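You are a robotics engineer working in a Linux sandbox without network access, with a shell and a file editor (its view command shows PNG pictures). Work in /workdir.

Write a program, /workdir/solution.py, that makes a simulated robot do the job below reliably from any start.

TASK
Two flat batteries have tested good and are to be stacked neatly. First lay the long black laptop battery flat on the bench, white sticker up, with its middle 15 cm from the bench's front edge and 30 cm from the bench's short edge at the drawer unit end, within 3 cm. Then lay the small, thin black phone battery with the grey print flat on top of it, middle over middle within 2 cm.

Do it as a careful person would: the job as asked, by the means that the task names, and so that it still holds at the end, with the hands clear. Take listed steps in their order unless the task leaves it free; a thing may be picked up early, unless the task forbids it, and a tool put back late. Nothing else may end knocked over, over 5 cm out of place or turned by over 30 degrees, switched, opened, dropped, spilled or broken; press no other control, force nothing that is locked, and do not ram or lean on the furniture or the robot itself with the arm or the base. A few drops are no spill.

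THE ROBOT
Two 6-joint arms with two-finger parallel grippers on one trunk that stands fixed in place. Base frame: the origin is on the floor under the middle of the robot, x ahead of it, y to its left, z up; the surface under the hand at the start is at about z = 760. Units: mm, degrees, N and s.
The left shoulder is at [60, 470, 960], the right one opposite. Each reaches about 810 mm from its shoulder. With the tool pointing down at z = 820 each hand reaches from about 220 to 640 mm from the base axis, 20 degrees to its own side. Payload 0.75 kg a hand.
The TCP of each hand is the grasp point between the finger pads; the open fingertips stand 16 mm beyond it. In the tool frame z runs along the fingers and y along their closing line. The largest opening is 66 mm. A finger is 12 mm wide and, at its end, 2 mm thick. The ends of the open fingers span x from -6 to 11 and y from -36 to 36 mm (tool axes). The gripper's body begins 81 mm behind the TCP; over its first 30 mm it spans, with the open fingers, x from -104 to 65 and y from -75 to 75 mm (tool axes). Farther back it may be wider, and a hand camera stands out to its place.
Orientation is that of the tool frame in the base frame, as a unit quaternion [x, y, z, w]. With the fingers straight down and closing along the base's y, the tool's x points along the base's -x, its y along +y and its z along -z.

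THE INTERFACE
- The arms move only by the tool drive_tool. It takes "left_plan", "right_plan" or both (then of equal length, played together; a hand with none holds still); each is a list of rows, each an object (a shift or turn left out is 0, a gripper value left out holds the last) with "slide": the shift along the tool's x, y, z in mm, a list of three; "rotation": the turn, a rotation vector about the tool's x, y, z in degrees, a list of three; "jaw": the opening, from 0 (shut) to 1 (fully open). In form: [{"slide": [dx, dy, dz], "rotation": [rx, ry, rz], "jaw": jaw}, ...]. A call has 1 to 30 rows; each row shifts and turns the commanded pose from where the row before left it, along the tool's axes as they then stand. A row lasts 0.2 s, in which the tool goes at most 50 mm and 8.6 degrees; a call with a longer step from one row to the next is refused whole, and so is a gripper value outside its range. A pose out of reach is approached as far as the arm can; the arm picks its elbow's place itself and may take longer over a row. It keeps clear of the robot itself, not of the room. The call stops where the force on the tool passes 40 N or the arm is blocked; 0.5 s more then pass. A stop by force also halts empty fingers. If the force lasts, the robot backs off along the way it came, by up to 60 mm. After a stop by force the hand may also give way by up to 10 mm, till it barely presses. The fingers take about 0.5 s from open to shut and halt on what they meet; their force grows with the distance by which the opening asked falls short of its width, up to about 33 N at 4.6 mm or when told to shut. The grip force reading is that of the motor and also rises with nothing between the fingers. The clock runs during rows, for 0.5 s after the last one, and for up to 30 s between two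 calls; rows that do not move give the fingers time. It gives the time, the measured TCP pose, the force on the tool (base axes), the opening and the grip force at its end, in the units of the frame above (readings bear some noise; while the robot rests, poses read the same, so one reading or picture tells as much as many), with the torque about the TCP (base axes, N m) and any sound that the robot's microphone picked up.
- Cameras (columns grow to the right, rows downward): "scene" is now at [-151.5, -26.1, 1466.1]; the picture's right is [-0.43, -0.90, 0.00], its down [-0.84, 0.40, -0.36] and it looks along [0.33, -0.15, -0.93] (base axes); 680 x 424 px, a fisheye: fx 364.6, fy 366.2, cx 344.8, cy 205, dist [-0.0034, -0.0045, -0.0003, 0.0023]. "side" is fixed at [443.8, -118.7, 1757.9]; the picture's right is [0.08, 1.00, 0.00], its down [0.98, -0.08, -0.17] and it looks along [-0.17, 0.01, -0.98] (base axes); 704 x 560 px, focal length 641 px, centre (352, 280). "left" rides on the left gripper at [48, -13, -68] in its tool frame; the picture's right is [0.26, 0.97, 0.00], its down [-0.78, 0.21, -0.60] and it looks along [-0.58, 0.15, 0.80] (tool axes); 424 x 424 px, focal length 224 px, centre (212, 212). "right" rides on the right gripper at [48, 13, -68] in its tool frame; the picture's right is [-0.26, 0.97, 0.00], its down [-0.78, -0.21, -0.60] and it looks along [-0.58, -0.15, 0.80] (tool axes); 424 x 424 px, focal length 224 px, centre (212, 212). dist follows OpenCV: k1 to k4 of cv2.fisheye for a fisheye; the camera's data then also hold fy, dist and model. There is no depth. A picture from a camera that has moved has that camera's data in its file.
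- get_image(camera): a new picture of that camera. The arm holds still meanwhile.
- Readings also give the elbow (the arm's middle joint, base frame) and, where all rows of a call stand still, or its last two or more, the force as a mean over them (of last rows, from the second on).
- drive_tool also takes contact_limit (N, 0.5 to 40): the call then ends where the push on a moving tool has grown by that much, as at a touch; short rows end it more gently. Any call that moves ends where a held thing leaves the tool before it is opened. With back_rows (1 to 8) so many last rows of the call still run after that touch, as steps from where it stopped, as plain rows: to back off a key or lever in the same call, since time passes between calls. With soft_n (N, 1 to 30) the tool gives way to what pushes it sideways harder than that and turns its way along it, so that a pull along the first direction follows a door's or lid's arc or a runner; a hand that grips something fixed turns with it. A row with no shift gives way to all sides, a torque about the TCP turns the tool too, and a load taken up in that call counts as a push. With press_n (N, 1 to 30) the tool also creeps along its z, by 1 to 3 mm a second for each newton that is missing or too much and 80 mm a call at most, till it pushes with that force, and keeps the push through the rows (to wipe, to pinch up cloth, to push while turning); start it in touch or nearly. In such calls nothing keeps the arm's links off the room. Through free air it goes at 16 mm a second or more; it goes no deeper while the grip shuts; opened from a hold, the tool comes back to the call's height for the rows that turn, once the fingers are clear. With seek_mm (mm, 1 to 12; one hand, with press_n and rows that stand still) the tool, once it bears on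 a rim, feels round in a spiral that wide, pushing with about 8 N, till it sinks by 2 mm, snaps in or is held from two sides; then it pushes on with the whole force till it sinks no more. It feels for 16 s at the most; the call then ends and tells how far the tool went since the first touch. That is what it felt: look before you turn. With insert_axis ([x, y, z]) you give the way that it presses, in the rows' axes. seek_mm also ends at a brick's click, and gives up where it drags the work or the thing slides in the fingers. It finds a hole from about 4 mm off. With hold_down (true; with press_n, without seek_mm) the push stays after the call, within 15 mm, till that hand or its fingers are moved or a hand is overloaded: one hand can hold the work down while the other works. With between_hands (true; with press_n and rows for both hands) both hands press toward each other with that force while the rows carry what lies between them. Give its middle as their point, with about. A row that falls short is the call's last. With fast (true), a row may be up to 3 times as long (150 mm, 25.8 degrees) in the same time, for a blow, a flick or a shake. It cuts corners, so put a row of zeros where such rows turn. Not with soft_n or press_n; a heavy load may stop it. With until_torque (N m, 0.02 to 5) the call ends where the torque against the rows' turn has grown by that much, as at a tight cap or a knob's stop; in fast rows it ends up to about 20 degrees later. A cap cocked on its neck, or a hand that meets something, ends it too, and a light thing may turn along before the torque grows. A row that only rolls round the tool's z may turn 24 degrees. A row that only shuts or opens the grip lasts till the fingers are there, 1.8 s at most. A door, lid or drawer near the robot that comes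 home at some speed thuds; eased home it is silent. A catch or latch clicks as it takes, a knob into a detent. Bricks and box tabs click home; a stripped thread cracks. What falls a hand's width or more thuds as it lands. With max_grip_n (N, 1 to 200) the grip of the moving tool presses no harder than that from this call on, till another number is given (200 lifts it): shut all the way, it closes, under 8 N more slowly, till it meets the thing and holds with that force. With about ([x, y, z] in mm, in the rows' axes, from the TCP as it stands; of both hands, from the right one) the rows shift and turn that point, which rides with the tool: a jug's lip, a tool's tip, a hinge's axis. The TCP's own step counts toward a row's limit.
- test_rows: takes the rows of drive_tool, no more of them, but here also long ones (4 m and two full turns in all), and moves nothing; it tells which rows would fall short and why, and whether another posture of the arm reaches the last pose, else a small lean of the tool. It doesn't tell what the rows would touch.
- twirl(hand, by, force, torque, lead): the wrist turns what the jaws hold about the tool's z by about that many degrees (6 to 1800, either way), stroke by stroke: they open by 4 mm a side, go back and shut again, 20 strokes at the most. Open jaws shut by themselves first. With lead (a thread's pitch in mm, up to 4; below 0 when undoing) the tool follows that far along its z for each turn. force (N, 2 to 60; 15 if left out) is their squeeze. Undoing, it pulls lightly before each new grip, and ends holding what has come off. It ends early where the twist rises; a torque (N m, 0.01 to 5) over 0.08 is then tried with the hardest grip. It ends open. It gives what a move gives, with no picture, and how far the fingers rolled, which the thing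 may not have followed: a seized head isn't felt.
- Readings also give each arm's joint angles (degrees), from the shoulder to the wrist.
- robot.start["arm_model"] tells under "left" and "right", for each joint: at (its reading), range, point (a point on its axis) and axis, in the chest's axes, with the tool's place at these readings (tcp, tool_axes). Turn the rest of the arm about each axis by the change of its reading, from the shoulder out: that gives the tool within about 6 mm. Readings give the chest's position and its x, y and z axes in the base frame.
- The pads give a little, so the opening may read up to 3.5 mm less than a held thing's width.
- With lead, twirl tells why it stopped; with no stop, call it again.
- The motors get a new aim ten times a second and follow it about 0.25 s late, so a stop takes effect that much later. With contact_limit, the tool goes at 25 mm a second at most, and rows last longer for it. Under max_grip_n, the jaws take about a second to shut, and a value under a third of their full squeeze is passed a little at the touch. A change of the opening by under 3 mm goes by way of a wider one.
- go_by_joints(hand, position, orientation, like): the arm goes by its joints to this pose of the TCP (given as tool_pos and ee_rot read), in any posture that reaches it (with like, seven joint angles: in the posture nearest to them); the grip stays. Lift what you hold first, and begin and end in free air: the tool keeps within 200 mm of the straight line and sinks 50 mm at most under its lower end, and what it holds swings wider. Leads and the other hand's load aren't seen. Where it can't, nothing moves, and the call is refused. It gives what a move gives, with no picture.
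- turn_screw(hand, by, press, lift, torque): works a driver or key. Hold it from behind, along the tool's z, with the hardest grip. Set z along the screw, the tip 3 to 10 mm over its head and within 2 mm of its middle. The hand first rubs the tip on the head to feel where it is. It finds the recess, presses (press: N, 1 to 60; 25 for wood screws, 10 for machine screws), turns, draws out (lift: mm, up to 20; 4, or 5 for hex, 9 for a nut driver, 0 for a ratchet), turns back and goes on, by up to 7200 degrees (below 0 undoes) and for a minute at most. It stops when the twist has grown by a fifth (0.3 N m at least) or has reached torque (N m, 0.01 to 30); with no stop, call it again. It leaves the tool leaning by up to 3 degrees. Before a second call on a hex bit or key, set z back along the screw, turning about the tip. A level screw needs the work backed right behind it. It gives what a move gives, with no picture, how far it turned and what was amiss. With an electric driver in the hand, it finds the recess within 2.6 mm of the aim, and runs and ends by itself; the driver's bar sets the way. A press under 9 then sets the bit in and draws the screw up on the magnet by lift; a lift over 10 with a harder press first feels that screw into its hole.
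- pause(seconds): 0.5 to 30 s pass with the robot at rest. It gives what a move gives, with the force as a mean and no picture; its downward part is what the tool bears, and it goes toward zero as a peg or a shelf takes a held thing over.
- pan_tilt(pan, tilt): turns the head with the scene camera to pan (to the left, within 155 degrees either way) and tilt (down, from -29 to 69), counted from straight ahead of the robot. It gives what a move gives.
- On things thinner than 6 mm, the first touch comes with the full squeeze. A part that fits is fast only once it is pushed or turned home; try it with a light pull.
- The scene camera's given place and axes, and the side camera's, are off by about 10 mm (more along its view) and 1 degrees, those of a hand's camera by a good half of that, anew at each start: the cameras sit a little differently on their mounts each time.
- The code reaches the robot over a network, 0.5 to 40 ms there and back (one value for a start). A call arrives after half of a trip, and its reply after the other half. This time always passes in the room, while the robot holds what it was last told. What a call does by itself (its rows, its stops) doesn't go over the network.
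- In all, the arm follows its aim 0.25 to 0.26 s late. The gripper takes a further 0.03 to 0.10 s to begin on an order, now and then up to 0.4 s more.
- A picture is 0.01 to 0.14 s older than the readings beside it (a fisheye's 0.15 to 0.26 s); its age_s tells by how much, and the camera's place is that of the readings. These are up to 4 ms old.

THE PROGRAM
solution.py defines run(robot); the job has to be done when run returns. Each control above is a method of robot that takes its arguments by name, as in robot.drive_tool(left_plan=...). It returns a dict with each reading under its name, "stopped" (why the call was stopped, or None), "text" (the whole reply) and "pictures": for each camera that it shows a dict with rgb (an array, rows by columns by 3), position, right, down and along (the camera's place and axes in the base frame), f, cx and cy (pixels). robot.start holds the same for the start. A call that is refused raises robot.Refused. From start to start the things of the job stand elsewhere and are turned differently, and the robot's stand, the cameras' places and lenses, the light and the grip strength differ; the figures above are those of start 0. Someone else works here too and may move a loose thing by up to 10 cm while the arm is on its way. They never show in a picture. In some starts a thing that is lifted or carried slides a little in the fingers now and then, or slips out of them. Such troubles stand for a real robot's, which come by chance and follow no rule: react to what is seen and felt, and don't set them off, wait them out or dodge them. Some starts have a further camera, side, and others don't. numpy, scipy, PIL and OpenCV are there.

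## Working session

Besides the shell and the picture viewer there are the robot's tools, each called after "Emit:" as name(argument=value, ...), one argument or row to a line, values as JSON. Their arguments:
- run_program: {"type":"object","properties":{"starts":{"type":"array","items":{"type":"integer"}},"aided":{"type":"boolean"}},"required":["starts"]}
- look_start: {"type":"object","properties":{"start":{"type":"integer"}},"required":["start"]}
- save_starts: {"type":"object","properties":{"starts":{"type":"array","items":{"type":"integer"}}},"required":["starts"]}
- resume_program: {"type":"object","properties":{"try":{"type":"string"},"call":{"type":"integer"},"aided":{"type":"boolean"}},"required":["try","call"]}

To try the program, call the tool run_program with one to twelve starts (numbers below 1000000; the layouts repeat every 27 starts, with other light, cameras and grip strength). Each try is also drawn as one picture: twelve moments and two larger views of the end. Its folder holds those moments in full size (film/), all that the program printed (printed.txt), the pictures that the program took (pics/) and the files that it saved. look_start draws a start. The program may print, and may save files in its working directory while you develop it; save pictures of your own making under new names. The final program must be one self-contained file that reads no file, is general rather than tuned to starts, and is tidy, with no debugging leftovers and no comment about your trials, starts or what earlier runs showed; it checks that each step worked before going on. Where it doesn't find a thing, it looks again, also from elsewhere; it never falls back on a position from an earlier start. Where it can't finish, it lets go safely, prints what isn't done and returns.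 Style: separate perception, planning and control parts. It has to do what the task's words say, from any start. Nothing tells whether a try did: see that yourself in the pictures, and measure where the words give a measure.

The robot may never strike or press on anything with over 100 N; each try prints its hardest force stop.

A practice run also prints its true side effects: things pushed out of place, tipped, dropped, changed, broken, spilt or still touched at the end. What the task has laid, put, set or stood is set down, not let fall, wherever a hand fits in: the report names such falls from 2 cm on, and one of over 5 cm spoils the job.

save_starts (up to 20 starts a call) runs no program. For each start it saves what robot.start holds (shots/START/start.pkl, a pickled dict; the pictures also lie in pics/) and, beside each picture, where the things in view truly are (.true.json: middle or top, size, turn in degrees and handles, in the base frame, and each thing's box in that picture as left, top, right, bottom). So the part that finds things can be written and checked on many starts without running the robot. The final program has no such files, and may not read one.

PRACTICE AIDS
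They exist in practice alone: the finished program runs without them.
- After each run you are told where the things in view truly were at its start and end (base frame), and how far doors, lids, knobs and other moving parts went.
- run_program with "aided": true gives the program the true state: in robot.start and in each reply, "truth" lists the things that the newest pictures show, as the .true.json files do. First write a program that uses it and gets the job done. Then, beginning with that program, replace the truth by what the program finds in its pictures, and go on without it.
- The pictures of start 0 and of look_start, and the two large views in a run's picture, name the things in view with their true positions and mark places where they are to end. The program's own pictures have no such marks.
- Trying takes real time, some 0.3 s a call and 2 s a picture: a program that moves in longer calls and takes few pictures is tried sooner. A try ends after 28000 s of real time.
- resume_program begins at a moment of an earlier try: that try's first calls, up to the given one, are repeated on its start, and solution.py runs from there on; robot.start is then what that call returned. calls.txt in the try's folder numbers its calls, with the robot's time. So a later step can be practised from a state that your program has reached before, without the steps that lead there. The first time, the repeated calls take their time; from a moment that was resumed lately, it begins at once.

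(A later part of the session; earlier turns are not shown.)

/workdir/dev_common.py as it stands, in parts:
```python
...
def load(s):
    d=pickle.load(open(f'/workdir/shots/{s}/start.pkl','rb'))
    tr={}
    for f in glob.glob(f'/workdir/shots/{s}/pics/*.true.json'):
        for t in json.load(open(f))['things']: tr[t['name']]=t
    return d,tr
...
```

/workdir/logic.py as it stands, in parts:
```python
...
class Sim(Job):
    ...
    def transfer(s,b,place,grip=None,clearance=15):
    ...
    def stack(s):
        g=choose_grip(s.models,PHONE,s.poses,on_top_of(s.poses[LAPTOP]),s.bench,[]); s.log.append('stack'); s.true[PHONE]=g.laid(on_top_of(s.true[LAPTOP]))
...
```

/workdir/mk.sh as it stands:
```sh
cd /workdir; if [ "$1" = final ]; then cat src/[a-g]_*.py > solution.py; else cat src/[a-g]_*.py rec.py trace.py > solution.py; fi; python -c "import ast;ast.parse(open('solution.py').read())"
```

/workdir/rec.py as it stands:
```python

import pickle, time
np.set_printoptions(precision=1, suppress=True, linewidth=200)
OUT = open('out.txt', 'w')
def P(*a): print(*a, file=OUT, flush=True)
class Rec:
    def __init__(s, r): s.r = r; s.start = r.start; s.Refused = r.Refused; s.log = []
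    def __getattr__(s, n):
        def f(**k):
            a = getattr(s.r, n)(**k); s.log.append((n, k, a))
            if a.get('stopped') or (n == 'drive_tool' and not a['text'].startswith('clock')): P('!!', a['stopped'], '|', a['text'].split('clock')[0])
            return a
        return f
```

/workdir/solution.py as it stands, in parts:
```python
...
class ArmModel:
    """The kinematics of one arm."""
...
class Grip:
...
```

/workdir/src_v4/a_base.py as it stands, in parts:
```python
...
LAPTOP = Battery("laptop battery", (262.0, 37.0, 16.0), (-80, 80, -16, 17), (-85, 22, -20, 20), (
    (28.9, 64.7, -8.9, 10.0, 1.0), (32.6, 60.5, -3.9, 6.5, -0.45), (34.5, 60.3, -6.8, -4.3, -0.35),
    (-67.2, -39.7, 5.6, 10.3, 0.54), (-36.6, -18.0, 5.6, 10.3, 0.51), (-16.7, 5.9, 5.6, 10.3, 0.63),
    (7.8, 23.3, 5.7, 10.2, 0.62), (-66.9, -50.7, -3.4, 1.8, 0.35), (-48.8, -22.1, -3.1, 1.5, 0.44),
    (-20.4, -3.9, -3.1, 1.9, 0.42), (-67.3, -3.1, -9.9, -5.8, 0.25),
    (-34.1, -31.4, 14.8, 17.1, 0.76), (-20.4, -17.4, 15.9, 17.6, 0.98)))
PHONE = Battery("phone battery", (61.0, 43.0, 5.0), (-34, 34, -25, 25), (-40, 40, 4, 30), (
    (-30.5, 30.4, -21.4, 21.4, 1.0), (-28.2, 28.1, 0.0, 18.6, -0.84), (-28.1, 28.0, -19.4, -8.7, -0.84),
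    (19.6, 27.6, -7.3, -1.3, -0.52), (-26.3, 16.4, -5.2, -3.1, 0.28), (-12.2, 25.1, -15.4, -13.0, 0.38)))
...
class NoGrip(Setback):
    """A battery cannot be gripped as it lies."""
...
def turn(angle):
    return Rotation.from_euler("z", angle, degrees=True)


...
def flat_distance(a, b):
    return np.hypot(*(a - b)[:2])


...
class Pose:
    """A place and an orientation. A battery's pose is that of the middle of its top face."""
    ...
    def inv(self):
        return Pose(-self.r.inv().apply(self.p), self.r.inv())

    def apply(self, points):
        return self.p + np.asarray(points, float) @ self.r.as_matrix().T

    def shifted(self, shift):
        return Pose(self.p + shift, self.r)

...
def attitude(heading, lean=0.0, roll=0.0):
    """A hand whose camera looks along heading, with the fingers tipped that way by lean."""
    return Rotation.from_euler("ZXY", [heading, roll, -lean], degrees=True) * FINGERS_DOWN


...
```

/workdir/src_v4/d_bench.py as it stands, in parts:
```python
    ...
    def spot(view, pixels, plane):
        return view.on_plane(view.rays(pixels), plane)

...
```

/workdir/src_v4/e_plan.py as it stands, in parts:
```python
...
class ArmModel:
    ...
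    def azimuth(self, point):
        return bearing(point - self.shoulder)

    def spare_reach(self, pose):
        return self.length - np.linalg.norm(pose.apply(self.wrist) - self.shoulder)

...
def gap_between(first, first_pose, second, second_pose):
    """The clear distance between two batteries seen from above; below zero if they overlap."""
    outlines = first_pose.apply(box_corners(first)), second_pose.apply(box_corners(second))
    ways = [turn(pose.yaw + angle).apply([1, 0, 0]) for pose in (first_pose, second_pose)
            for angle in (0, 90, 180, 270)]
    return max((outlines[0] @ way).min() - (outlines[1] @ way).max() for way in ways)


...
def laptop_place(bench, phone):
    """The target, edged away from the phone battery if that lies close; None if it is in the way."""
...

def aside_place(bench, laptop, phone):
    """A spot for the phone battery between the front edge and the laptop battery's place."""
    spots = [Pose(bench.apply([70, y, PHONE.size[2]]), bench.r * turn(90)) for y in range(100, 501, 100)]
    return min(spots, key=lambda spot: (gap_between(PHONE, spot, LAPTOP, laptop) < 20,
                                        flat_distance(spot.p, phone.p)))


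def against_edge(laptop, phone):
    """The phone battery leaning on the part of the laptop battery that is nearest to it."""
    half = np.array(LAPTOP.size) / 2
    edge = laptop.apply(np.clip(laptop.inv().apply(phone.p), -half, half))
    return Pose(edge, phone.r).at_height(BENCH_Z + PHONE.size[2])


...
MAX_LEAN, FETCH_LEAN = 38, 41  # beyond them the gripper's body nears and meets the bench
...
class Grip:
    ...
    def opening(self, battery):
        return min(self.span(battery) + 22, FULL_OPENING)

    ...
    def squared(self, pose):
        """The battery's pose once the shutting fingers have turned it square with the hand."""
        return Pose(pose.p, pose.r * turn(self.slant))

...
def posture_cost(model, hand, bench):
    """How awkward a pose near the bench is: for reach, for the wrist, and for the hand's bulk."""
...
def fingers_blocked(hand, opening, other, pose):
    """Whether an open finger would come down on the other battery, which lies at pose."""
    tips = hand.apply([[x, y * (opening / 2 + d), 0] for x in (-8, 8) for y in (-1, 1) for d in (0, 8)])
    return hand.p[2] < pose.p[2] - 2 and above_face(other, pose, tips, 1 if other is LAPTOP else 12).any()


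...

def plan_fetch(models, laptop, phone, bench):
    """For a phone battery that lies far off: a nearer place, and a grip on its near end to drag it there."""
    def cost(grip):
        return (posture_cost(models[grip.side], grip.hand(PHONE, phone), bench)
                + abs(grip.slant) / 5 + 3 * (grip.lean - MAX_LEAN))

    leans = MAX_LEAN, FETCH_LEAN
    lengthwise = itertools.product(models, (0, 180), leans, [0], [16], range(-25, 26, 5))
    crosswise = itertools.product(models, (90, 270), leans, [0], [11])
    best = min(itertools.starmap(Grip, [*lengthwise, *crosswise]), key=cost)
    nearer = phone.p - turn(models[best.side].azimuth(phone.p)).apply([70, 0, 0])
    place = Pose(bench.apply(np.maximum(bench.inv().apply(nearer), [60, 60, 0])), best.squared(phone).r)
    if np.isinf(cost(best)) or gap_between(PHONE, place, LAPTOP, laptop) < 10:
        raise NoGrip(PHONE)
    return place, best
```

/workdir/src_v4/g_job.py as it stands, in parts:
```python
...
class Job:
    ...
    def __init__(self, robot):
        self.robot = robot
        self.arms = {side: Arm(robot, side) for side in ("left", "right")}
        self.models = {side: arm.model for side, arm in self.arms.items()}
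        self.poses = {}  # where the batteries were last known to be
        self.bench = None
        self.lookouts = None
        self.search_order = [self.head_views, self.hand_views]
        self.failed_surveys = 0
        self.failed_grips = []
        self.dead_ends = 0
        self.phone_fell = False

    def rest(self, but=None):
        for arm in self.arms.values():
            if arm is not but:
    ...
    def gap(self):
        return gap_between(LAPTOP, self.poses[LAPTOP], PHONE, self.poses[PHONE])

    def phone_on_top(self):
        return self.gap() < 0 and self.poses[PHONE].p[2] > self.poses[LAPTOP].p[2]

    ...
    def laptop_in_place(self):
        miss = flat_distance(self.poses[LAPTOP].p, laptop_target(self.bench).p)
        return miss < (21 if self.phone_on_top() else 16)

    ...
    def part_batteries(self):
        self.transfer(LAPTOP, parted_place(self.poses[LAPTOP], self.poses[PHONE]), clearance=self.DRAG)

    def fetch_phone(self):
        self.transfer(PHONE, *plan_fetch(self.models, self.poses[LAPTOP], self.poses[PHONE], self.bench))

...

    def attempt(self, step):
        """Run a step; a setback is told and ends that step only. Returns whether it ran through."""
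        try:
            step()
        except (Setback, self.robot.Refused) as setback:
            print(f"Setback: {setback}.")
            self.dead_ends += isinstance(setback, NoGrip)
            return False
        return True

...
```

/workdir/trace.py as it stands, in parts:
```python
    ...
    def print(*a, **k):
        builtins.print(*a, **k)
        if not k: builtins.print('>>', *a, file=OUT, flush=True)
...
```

```bash
cd /workdir; python - <<'E'
p='src/e_plan.py'; s=open(p).read()
old=s[s.index('def plan_fetch'):]
new='''def far_off(models, point):
    """Whether both arms would have to stretch to get there."""
    return all(model.spare_reach(Pose(point, attitude(model.azimuth(point), MAX_LEAN))) < 80
               for model in models.values())


def plan_fetch(models, laptop, phone, bench):
    """For a phone battery that lies far off: a nearer place, and a grip on its near end to drag it there."""
    def cost(grip):
        hand = grip.hand(PHONE, phone)
        if fingers_blocked(hand, grip.opening(PHONE), LAPTOP, laptop):
            return np.inf
        return posture_cost(models[grip.side], hand, bench) + abs(grip.slant) / 5 + 3 * (grip.lean - MAX_LEAN)

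    leans = MAX_LEAN, FETCH_LEAN
    lengthwise = itertools.product(models, (0, 180), leans, [0], [16], range(-25, 26, 5))
    crosswise = itertools.product(models, (90, 270), leans, [0], [11])
    best = min(itertools.starmap(Grip, [*lengthwise, *crosswise]), key=cost)
    nearer = phone.p - turn(models[best.side].azimuth(phone.p)).apply([70, 0, 0])
    drag = bench.apply(np.maximum(bench.inv().apply(nearer), [60, 60, 0])) - phone.p
    way = [best.squared(phone).shifted(share * drag) for share in (0, 0.25, 0.5, 0.75, 1)]
    if np.isinf(cost(best)) or min(gap_between(PHONE, pose, LAPTOP, laptop) for pose in way) < 6:
        raise NoGrip(PHONE)
    return way[-1], best


'''
s=s.replace(old,new); open(p,'w').write(s)

p='src/g_job.py'; s=open(p).read()
old=s[s.index('    def fetch_phone'):s.index('    def attempt')]
new='''    def shift_phone(self, place, grip=None):
        self.transfer(PHONE, place, grip)
        self.too_close = False

    def make_way(self, battery):
        """Change what keeps the hands from gripping a battery: its distance, or the other's nearness."""
        laptop, phone = self.poses[LAPTOP], self.poses[PHONE]
        if battery is PHONE and not self.phone_on_top() and far_off(self.models, phone.p):
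            with contextlib.suppress(NoGrip):
                return self.shift_phone(*plan_fetch(self.models, laptop, phone, self.bench))
        if not 0 < self.gap() < 25:
            raise NoGrip(battery)
        self.too_close = True
        return self.part_batteries()

    def next_step(self):
        """Do the first thing that is missing, or clear what is in its way."""
        laptop, phone = self.poses[LAPTOP], self.poses[PHONE]
        place = laptop_place(self.bench, phone)
        try:
            if self.gap() < 6 and not self.phone_on_top():
                self.part_batteries()
            elif self.laptop_in_place():
                self.stack()
            elif place is None or self.gap() < 15 or self.too_close:
                self.shift_phone(aside_place(self.bench, laptop, phone))
            else:
                self.transfer(LAPTOP, place)
        except NoGrip as trouble:
            self.make_way(trouble.battery)

'''
s=s.replace(old,new)
s=s.replace('''        self.phone_fell = False

    def rest''','''        self.phone_fell = False
        self.too_close = False  # the phone battery has to be shifted before the laptop battery comes back

    def rest''')
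open(p,'w').write(s)
E
sh mk.sh final; time python logic.py solution 0 900
```

```text
Counter({('phone', True): 278, ('laptop1', True): 150, ('laptop0', True): 149, ('slip', True): 138, ('phone0', True): 138, ('phone', False): 22, ('slip', False): 12, ('phone0', False): 12, ('4016', True): 1})
380 laptop stack
353 stack
31 phone  laptop stack
22 fetch stack
22 part phone  laptop stack
17 laptop fetch stack
14 part laptop stack
3 part fetch phone  laptop stack
2 fetch laptop stack
2 part fetch laptop stack
2 part laptop fetch stack
1 part fetch fetch phone  laptop stack
1 fetch part phone  laptop stack
1 part laptop fetch part phone  laptop stack
1 fetch part fetch laptop stack
1 fetch phone  laptop stack
1 part stack
(7, 25, 'phone', False, [], {'laptop': ([514.0, -53.0], -135), 'phone ': ([697.0, 50.0], -165)}, 51)
(22, 20, 'slip', False, ['part'], {'laptop': ([518.0, -48.0], -135), 'phone ': ([681.0, 21.0], 151)}, 25)
(50, 21, 'phone', False, ['part'], {'laptop': ([522.0, -50.0], -135), 'phone ': ([664.0, 51.0], 15)}, 10)
(56, 9, 'phone', False, [], {'laptop': ([517.0, -44.0], -135), 'phone ': ([736.0, 123.0], 173)}, 106)
(64, 13, 'slip', False, [], {'laptop': ([512.0, -55.0], -135), 'phone ': ([673.0, 9.0], 54)}, 33)
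(91, 19, 'phone', False, [], {'laptop': ([518.0, -50.0], -135), 'phone ': ([711.0, 67.0], 22)}, 64)
(170, 21, 'phone', False, [], {'laptop': ([522.0, -49.0], -135), 'phone ': ([717.0, 87.0], 15)}, 70)
(179, 26, 'phone0', False, ['laptop'], {'laptop': ([569.0, -206.0], -135), 'phone ': ([699.0, 80.0], -91)}, 151)
(194, 25, 'phone', False, ['part'], {'laptop': ([520.0, -44.0], -135), 'phone ': ([662.0, 65.0], -158)}, 14)
(197, 25, 'phone0', False, [], {'laptop': ([547.0, -186.0], -135), 'phone ': ([649.0, 17.0], -155)}, 57)
(217, 19, 'phone', False, ['part'], {'laptop': ([516.0, -56.0], -135), 'phone ': ([661.0, 39.0], 14)}, 11)
(242, 19, 'phone', False, [], {'laptop': ([518.0, -53.0], -135), 'phone ': ([678.0, 71.0], 17)}, 35)
(244, 26, 'slip', False, ['part'], {'laptop': ([517.0, -47.0], -135), 'phone ': ([649.0, 0.0], 101)}, 4)
(262, 20, 'slip', False, ['part'], {'laptop': ([515.0, -39.0], -135), 'phone ': ([570.0, -69.0], 159)}, 5)
(286, 8, 'slip', False, ['part'], {'laptop': ([516.0, -49.0], -135), 'phone ': ([648.0, -10.0], -87)}, 10)
(295, 4, 'phone', False, [], {'laptop': ([520.0, -53.0], -135), 'phone ': ([718.0, 137.0], 88)}, 106)
(323, 22, 'phone0', False, ['laptop', 'part'], {'laptop': ([578.0, -192.0], -135), 'phone ': ([676.0, 29.0], -26)}, 90)
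(337, 8, 'phone', False, [], {'laptop': ([514.0, -51.0], -135), 'phone ': ([699.0, 69.0], -16)}, 51)
(353, 4, 'phone0', False, ['laptop'], {'laptop': ([557.0, -171.0], -135), 'phone ': ([706.0, 126.0], 83)}, 167)
(367, 19, 'phone', False, [], {'laptop': ([526.0, -49.0], -135), 'phone ': ([711.0, 78.0], 30)}, 61)
(371, 25, 'phone0', False, ['laptop'], {'laptop': ([547.0, -186.0], -135), 'phone ': ([674.0, 61.0], -169)}, 108)
(385, 25, 'phone', False, [], {'laptop': ([519.0, -51.0], -135), 'phone ': ([685.0, 50.0], -150)}, 33)
(391, 4, 'phone', False, [], {'laptop': ([515.0, -52.0], -135), 'phone ': ([692.0, 72.0], 85)}, 45)
(410, 9, 'phone', False, [], {'laptop': ([518.0, -55.0], -135), 'phone ': ([703.0, 51.0], 165)}, 41)
(427, 26, 'phone', False, [], {'laptop': ([508.0, -53.0], -135), 'phone ': ([691.0, 97.0], -75)}, 71)
(448, 20, 'slip', False, ['part'], {'laptop': ([511.0, -47.0], -135), 'phone ': ([656.0, 7.0], -6)}, 11)
(488, 25, 'phone', False, [], {'laptop': ([509.0, -50.0], -135), 'phone ': ([722.0, 110.0], -157)}, 100)
(490, 13, 'slip', False, [], {'laptop': ([525.0, -44.0], -135), 'phone ': ([697.0, 24.0], -9)}, 37)
(532, 21, 'slip', False, ['part'], {'laptop': ([519.0, -51.0], -135), 'phone ': ([666.0, 14.0], 105)}, 15)
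(545, 9, 'phone0', False, ['laptop', 'laptop', 'part'], {'laptop': ([573.0, -201.0], -135), 'phone ': ([669.0, 44.0], -180)}, 118)
(587, 25, 'phone0', False, ['laptop'], {'laptop': ([547.0, -186.0], -135), 'phone ': ([716.0, 108.0], -162)}, 159)
(593, 26, 'phone0', False, ['laptop'], {'laptop': ([569.0, -206.0], -135), 'phone ': ([674.0, 44.0], -88)}, 113)
(595, 22, 'phone', False, [], {'laptop': ([516.0, -52.0], -135), 'phone ': ([722.0, 91.0], -26)}, 85)
(634, 9, 'slip', False, ['part', 'fetch'], {'laptop': ([513.0, -41.0], -135), 'phone ': ([605.0, -28.0], -41)}, 5)
(640, 26, 'slip', False, ['part'], {'laptop': ([522.0, -40.0], -135), 'phone ': ([663.0, 3.0], -30)}, 18)
(683, 26, 'phone0', False, ['laptop'], {'laptop': ([569.0, -206.0], -135), 'phone ': ([689.0, 98.0], -75)}, 151)
(728, 19, 'phone', False, [], {'laptop': ([521.0, -56.0], -135), 'phone ': ([723.0, 93.0], 28)}, 87)
(745, 19, 'phone', False, ['part'], {'laptop': ([508.0, -47.0], -135), 'phone ': ([667.0, 22.0], 26)}, 15)
(779, 19, 'phone0', False, ['laptop'], {'laptop': ([553.0, -181.0], -135), 'phone ': ([705.0, 114.0], 40)}, 153)
(794, 26, 'phone', False, ['part'], {'laptop': ([513.0, -43.0], -135), 'phone ': ([652.0, 32.0], -66)}, 7)
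(797, 26, 'phone0', False, ['laptop'], {'laptop': ([569.0, -206.0], -135), 'phone ': ([682.0, 115.0], -87)}, 183)
(815, 25, 'phone0', False, ['laptop'], {'laptop': ([547.0, -186.0], -135), 'phone ': ([713.0, 91.0], -146)}, 148)
(820, 17, 'slip', False, [], {'laptop': ([512.0, -55.0], -135), 'phone ': ([679.0, 14.0], 97)}, 38)
(872, 23, 'phone', False, [], {'laptop': ([523.0, -50.0], -135), 'phone ': ([716.0, 127.0], 35)}, 96)
(877, 25, 'phone', False, [], {'laptop': ([512.0, -43.0], -135), 'phone ': ([671.0, 65.0], -166)}, 27)
(886, 26, 'slip', False, [], {'laptop': ([519.0, -52.0], -135), 'phone ': ([677.0, 4.0], 38)}, 29)
real	2m14.511s
user	4m25.988s
sys	0m0.279s
```

```bash
cd /workdir; python - <<'E'
p='src/e_plan.py'; s=open(p).read()
old=s[s.index('def aside_place'):s.index('def against_edge')]
new='''def aside_places(bench, laptop, phone):
    """Free spots for the phone battery along the front edge, the nearest first."""
    spots = [Pose(bench.apply([70, y, PHONE.size[2]]), bench.r * turn(90)) for y in range(100, 501, 100)]
    free = [spot for spot in spots if gap_between(PHONE, spot, LAPTOP, laptop) > 20]
    return sorted(free, key=lambda spot: flat_distance(spot.p, phone.p))


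def gap_on_way(laptop, phone, place):
    """How near the phone battery comes to the laptop battery on its straight way to place."""
    return min(gap_between(PHONE, Pose(point, end.r), LAPTOP, laptop)
               for end in (phone, place) for point in np.linspace(phone.p, place.p, 15))


'''
s=s.replace(old,new)
old=s[s.index('    drag = bench.apply'):]
new='''    place = Pose(bench.apply(np.maximum(bench.inv().apply(nearer), [60, 60, 0])), best.squared(phone).r)
    if np.isinf(cost(best)) or gap_on_way(laptop, phone, place) < 5:
        raise NoGrip(PHONE)
    return place, best


'''
s=s.replace(old,new); open(p,'w').write(s)

p='src/g_job.py'; s=open(p).read()
s=s.replace('''        self.transfer(PHONE, place, grip)
        self.too_close = False
''','''        crosses = gap_on_way(self.poses[LAPTOP], self.poses[PHONE], place) < 5
        over_laptop = self.poses[LAPTOP].p[2] + PHONE.size[2] - max(self.poses[PHONE].p[2], place.p[2])
        self.transfer(PHONE, place, grip, self.LIFT + crosses * max(over_laptop, 0))
        self.too_close = False

    def set_phone_aside(self):
        for place in aside_places(self.bench, self.poses[LAPTOP], self.poses[PHONE]):
            with contextlib.suppress(NoGrip):
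                return self.shift_phone(place)
        raise NoGrip(PHONE)
''')
s=s.replace('''        laptop, phone = self.poses[LAPTOP], self.poses[PHONE]
        place = laptop_place(self.bench, phone)
        try:
            if self.gap() < 6''','''        place = laptop_place(self.bench, self.poses[PHONE])
        try:
            if self.gap() < 6''')
s=s.replace("self.shift_phone(aside_place(self.bench, laptop, phone))","self.set_phone_aside()")
open(p,'w').write(s)
E
sh mk.sh final; time python logic.py solution 0 1200 | cut -c1-170
```

```text
Counter({('phone', True): 378, ('laptop1', True): 200, ('laptop0', True): 199, ('slip', True): 187, ('phone0', True): 187, ('phone', False): 22, ('slip', False): 13, ('ph
513 laptop stack
471 stack
39 phone  laptop stack
39 part phone  laptop stack
27 fetch stack
27 part laptop stack
20 laptop fetch stack
3 part fetch phone  laptop stack
3 part fetch laptop stack
2 fetch laptop stack
2 part laptop part fetch phone  laptop stack
2 part laptop fetch stack
2 part stack
1 fetch part phone  laptop stack
1 fetch phone  laptop stack
(7, 25, 'phone', False, [], {'laptop': ([514.0, -53.0], -135), 'phone ': ([697.0, 50.0], -165)}, 51)
(22, 20, 'slip', False, ['part'], {'laptop': ([518.0, -48.0], -135), 'phone ': ([681.0, 21.0], 151)}, 25)
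(50, 21, 'phone', False, ['part'], {'laptop': ([522.0, -50.0], -135), 'phone ': ([664.0, 51.0], 15)}, 10)
(56, 9, 'phone', False, [], {'laptop': ([517.0, -44.0], -135), 'phone ': ([736.0, 123.0], 173)}, 106)
(64, 13, 'slip', False, [], {'laptop': ([512.0, -55.0], -135), 'phone ': ([673.0, 9.0], 54)}, 33)
(91, 19, 'phone', False, [], {'laptop': ([518.0, -50.0], -135), 'phone ': ([711.0, 67.0], 22)}, 64)
(170, 21, 'phone', False, [], {'laptop': ([522.0, -49.0], -135), 'phone ': ([717.0, 87.0], 15)}, 70)
(179, 26, 'phone0', False, ['laptop'], {'laptop': ([569.0, -206.0], -135), 'phone ': ([699.0, 80.0], -91)}, 151)
(194, 25, 'phone', False, ['part'], {'laptop': ([520.0, -44.0], -135), 'phone ': ([662.0, 65.0], -158)}, 14)
(197, 25, 'phone0', False, [], {'laptop': ([547.0, -186.0], -135), 'phone ': ([649.0, 17.0], -155)}, 57)
(217, 19, 'phone', False, ['part'], {'laptop': ([516.0, -56.0], -135), 'phone ': ([661.0, 39.0], 14)}, 11)
(242, 19, 'phone', False, [], {'laptop': ([518.0, -53.0], -135), 'phone ': ([678.0, 71.0], 17)}, 35)
(244, 26, 'slip', False, ['part'], {'laptop': ([517.0, -47.0], -135), 'phone ': ([649.0, 0.0], 101)}, 4)
(286, 8, 'slip', False, ['part'], {'laptop': ([516.0, -49.0], -135), 'phone ': ([648.0, -10.0], -87)}, 10)
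(295, 4, 'phone', False, [], {'laptop': ([520.0, -53.0], -135), 'phone ': ([718.0, 137.0], 88)}, 106)
(323, 22, 'phone0', False, ['laptop', 'part'], {'laptop': ([578.0, -192.0], -135), 'phone ': ([676.0, 29.0], -26)}, 90)
(337, 8, 'phone', False, [], {'laptop': ([514.0, -51.0], -135), 'phone ': ([699.0, 69.0], -16)}, 51)
(353, 4, 'phone0', False, ['laptop'], {'laptop': ([557.0, -171.0], -135), 'phone ': ([706.0, 126.0], 83)}, 167)
(367, 19, 'phone', False, [], {'laptop': ([526.0, -49.0], -135), 'phone ': ([711.0, 78.0], 30)}, 61)
(371, 25, 'phone0', False, ['laptop'], {'laptop': ([547.0, -186.0], -135), 'phone ': ([674.0, 61.0], -169)}, 108)
(385, 25, 'phone', False, [], {'laptop': ([519.0, -51.0], -135), 'phone ': ([685.0, 50.0], -150)}, 33)
(391, 4, 'phone', False, [], {'laptop': ([515.0, -52.0], -135), 'phone ': ([692.0, 72.0], 85)}, 45)
(410, 9, 'phone', False, [], {'laptop': ([518.0, -55.0], -135), 'phone ': ([703.0, 51.0], 165)}, 41)
(427, 26, 'phone', False, [], {'laptop': ([508.0, -53.0], -135), 'phone ': ([691.0, 97.0], -75)}, 71)
(448, 20, 'slip', False, ['part'], {'laptop': ([511.0, -47.0], -135), 'phone ': ([656.0, 7.0], -6)}, 11)
(488, 25, 'phone', False, [], {'laptop': ([509.0, -50.0], -135), 'phone ': ([722.0, 110.0], -157)}, 100)
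(490, 13, 'slip', False, [], {'laptop': ([525.0, -44.0], -135), 'phone ': ([697.0, 24.0], -9)}, 37)
(532, 21, 'slip', False, ['part'], {'laptop': ([519.0, -51.0], -135), 'phone ': ([666.0, 14.0], 105)}, 15)
(545, 9, 'phone0', False, ['laptop', 'laptop', 'part'], {'laptop': ([573.0, -201.0], -135), 'phone ': ([669.0, 44.0], -180)}, 118)
(587, 25, 'phone0', False, ['laptop'], {'laptop': ([547.0, -186.0], -135), 'phone ': ([716.0, 108.0], -162)}, 159)
(593, 26, 'phone0', False, ['laptop'], {'laptop': ([569.0, -206.0], -135), 'phone ': ([674.0, 44.0], -88)}, 113)
(595, 22, 'phone', False, [], {'laptop': ([516.0, -52.0], -135), 'phone ': ([722.0, 91.0], -26)}, 85)
(640, 26, 'slip', False, ['part'], {'laptop': ([522.0, -40.0], -135), 'phone ': ([663.0, 3.0], -30)}, 18)
(683, 26, 'phone0', False, ['laptop'], {'laptop': ([569.0, -206.0], -135), 'phone ': ([689.0, 98.0], -75)}, 151)
(728, 19, 'phone', False, [], {'laptop': ([521.0, -56.0], -135), 'phone ': ([723.0, 93.0], 28)}, 87)
(745, 19, 'phone', False, ['part'], {'laptop': ([508.0, -47.0], -135), 'phone ': ([667.0, 22.0], 26)}, 15)
(779, 19, 'phone0', False, ['laptop'], {'laptop': ([553.0, -181.0], -135), 'phone ': ([705.0, 114.0], 40)}, 153)
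(794, 26, 'phone', False, ['part'], {'laptop': ([513.0, -43.0], -135), 'phone ': ([652.0, 32.0], -66)}, 7)
(797, 26, 'phone0', False, ['laptop'], {'laptop': ([569.0, -206.0], -135), 'phone ': ([682.0, 115.0], -87)}, 183)
(815, 25, 'phone0', False, ['laptop'], {'laptop': ([547.0, -186.0], -135), 'phone ': ([713.0, 91.0], -146)}, 148)
(820, 17, 'slip', False, [], {'laptop': ([512.0, -55.0], -135), 'phone ': ([679.0, 14.0], 97)}, 38)
(872, 23, 'phone', False, [], {'laptop': ([523.0, -50.0], -135), 'phone ': ([716.0, 127.0], 35)}, 96)
(877, 25, 'phone', False, [], {'laptop': ([512.0, -43.0], -135), 'phone ': ([671.0, 65.0], -166)}, 27)
(886, 26, 'slip', False, [], {'laptop': ([519.0, -52.0], -135), 'phone ': ([677.0, 4.0], 38)}, 29)
(910, 23, 'slip', False, ['part'], {'laptop': ([515.0, -46.0], -135), 'phone ': ([650.0, 16.0], -106)}, 11)
(940, 17, 'slip', False, ['part'], {'laptop': ([514.0, -46.0], -135), 'phone ': ([659.0, 30.0], -112)}, 16)
(941, 4, 'phone0', False, ['laptop'], {'laptop': ([557.0, -171.0], -135), 'phone ': ([709.0, 82.0], 77)}, 130)
(1120, 17, 'slip', False, ['part'], {'laptop': ([513.0, -59.0], -135), 'phone ': ([660.0, 4.0], -145)}, 14)
real	3m20.078s
user	6m34.854s
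sys	0m0.376s
```

```bash
cd /workdir; cat > t51.py <<'E'
import pickle,numpy as np
from solution import *
st=pickle.load(open('shots/4/start.pkl','rb'))
models={s:ArmModel(st,s) for s in('left','right')}
C=[(697,50,-165),(681,21,151),(664,51,15),(736,123,173),(673,9,54),(711,67,22),(717,87,15),(699,80,-91),(662,65,-158),(649,17,-155),(661,39,14),(678,71,17),(649,0,101),(648,-10,-87),(718,137,88),(676,29,-26),(699,69,-16),(706,126,83),(711,78,30),(674,61,-169),(685,50,-150),(692,72,85),(703,51,165),(691,97,-75),(656,7,-6),(722,110,-157),(669,44,180),(716,108,-162),(674,44,-88),(722,91,-26),(689,98,-75),(667,22,26),(705,114,40),(652,32,-66),(682,115,-87),(713,91,-146),(716,127,35),(671,65,-166),(709,82,77)]
out=[]
for x,y,a in C:
    ph=Pose(np.array([x,y,765.]),turn(a))
    def best(grips): return max(models[g.side].spare_reach(g.hand(PHONE,ph)) for g in grips)
    b=best([Grip(sd,h,41,0,16,s) for sd in models for h in (0,180) for s in range(-25,26,5)]+[Grip(sd,h,41,0,11) for sd in models for h in(90,270)])
    c=best([Grip(sd,h,41,0,26-21.5*np.tan(np.radians(abs(s))),s) for sd in models for h in (0,180) for s in range(-35,36,5)]+[Grip(sd,h,41,0,16) for sd in models for h in(90,270)])
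    out.append((round(b),round(c)))
print(sorted(out))
E
python t51.py
```

```text
[(-34, -25), (-28, -24), (-24, -17), (-21, -16), (-19, -15), (-19, -14), (-19, -11), (-17, -13), (-17, -12), (-17, -7), (-15, -6), (-12, -8), (-12, -7), (-10, -6), (-9, -5), (-8, -2), (-7, 2), (-6, -2), (-5, 1), (-4, -2), (-3, 6), (-2, 5), (-1, 2), (0, 4), (1, 1), (1, 9), (1, 12), (2, 9), (2, 10), (5, 10), (6, 10), (6, 11), (7, 14), (9, 20), (10, 15), (11, 11), (11, 16), (14, 18), (21, 21)]
```

```bash
cd /workdir; sed -n 96,108p runs/027_start4016/calls.txt | tr '\n' ';'; sh mk.sh; cat resume.py >> solution.py
```

```text
96 166.0 s drive_tool;97 167.3 s drive_tool;98 167.4 s get_image;99 169.4 s drive_tool;100 169.5 s get_image;101 171.3 s drive_tool;102 171.4 s get_image;103 172.9 s drive_tool;104 173.0 s get_image;105 174.7 s drive_tool;106 175.9 s drive_tool;107 175.9 s get_image;108 177.2 s drive_tool;
```

Emit:
resume_program(
  try="027_start4016",
  call=105,
  aided=true,
)

```text
start 4016: the program ran to its end; ended at 761 s after 450 calls; force stops 2, the hardest at 40 N; side effects: none; picture: runs/028_start4016/film.png
truly, at the start (base frame, mm): laptop battery middle [552.0, -196.0, 768.0], turned -135.0 degrees; bench end top [537.0, -99.0, 760.0], turned -135.0 degrees; phone battery middle [612.0, 143.0, 762.0], turned -178.0 degrees; print key middle [514.0, -429.0, 831.0], slid to -0.0 (shut 0.0, open 2.0); label printer middle [561.0, -436.0, 802.0], turned -135.0 degrees; red test probe middle [675.0, -201.0, 765.0], turned -138.0 degrees; black test probe middle [690.0, -223.0, 765.0], turned -138.0 degrees; computer power button middle [667.0, -434.0, 796.0], slid to -0.0 (shut 0.0, open 2.0); blue patch lead middle [707.0, -38.0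, 763.0]; second network plug middle [677.0, 16.0, 765.0], turned -135.0 degrees; black test lead middle [752.0, -203.0, 774.0]
truly, at the end (base frame, mm): laptop battery middle [517.0, -49.0, 768.0], turned -134.0 degrees; bench end top [537.0, -99.0, 760.0], turned -135.0 degrees; phone battery middle [519.0, -51.0, 778.0], turned 137.0 degrees; print key middle [514.0, -429.0, 831.0], slid to -0.0 (shut 0.0, open 2.0)
truly, parts that move: print key slides from 0 (shut) to 2 (open) mm: -0 at the start, -0 to -0 on the way, -0 at the end; computer power button slides from 0 (shut) to 2 (open) mm: -0 at the start, -0 to -0 on the way, -0 at the end; meter dial turns from -60 (shut) to 60 (open) degrees: -60 at the start, -60 to -60 on the way, -60 at the end; top drawer slides from 0 (shut) to 400 (open) mm: 0 at the start, 0 to 0 on the way, 0 at the end; cable test key slides from 0 (shut) to 2 (open) mm: -0 at the start, -0 to -0 on the way, -0 at the end; mouse main button slides from 0 (shut) to 1 (open) mm: -0 at the start, -0 to -0 on the way, -0 at the end; mouse menu button slides from 0 (shut) to 1 (open) mm: -0 at the start, -0 to -0 on the way, -0 at the end; second network plug latch slides from 0 (shut) to 1 (open) mm: -0 at the start, -0 to -0 on the way, -0 at the end
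Setback: the fingers did not get round the phone battery.
Setback: the fingers did not get round the phone battery.
Setback: the fingers did not get round the phone battery.
Setback: the fingers did not close on the phone battery.
Done: the laptop battery lies 150 mm from the front edge and 298 mm from the short edge, with the phone battery 3 mm off its middle.
```

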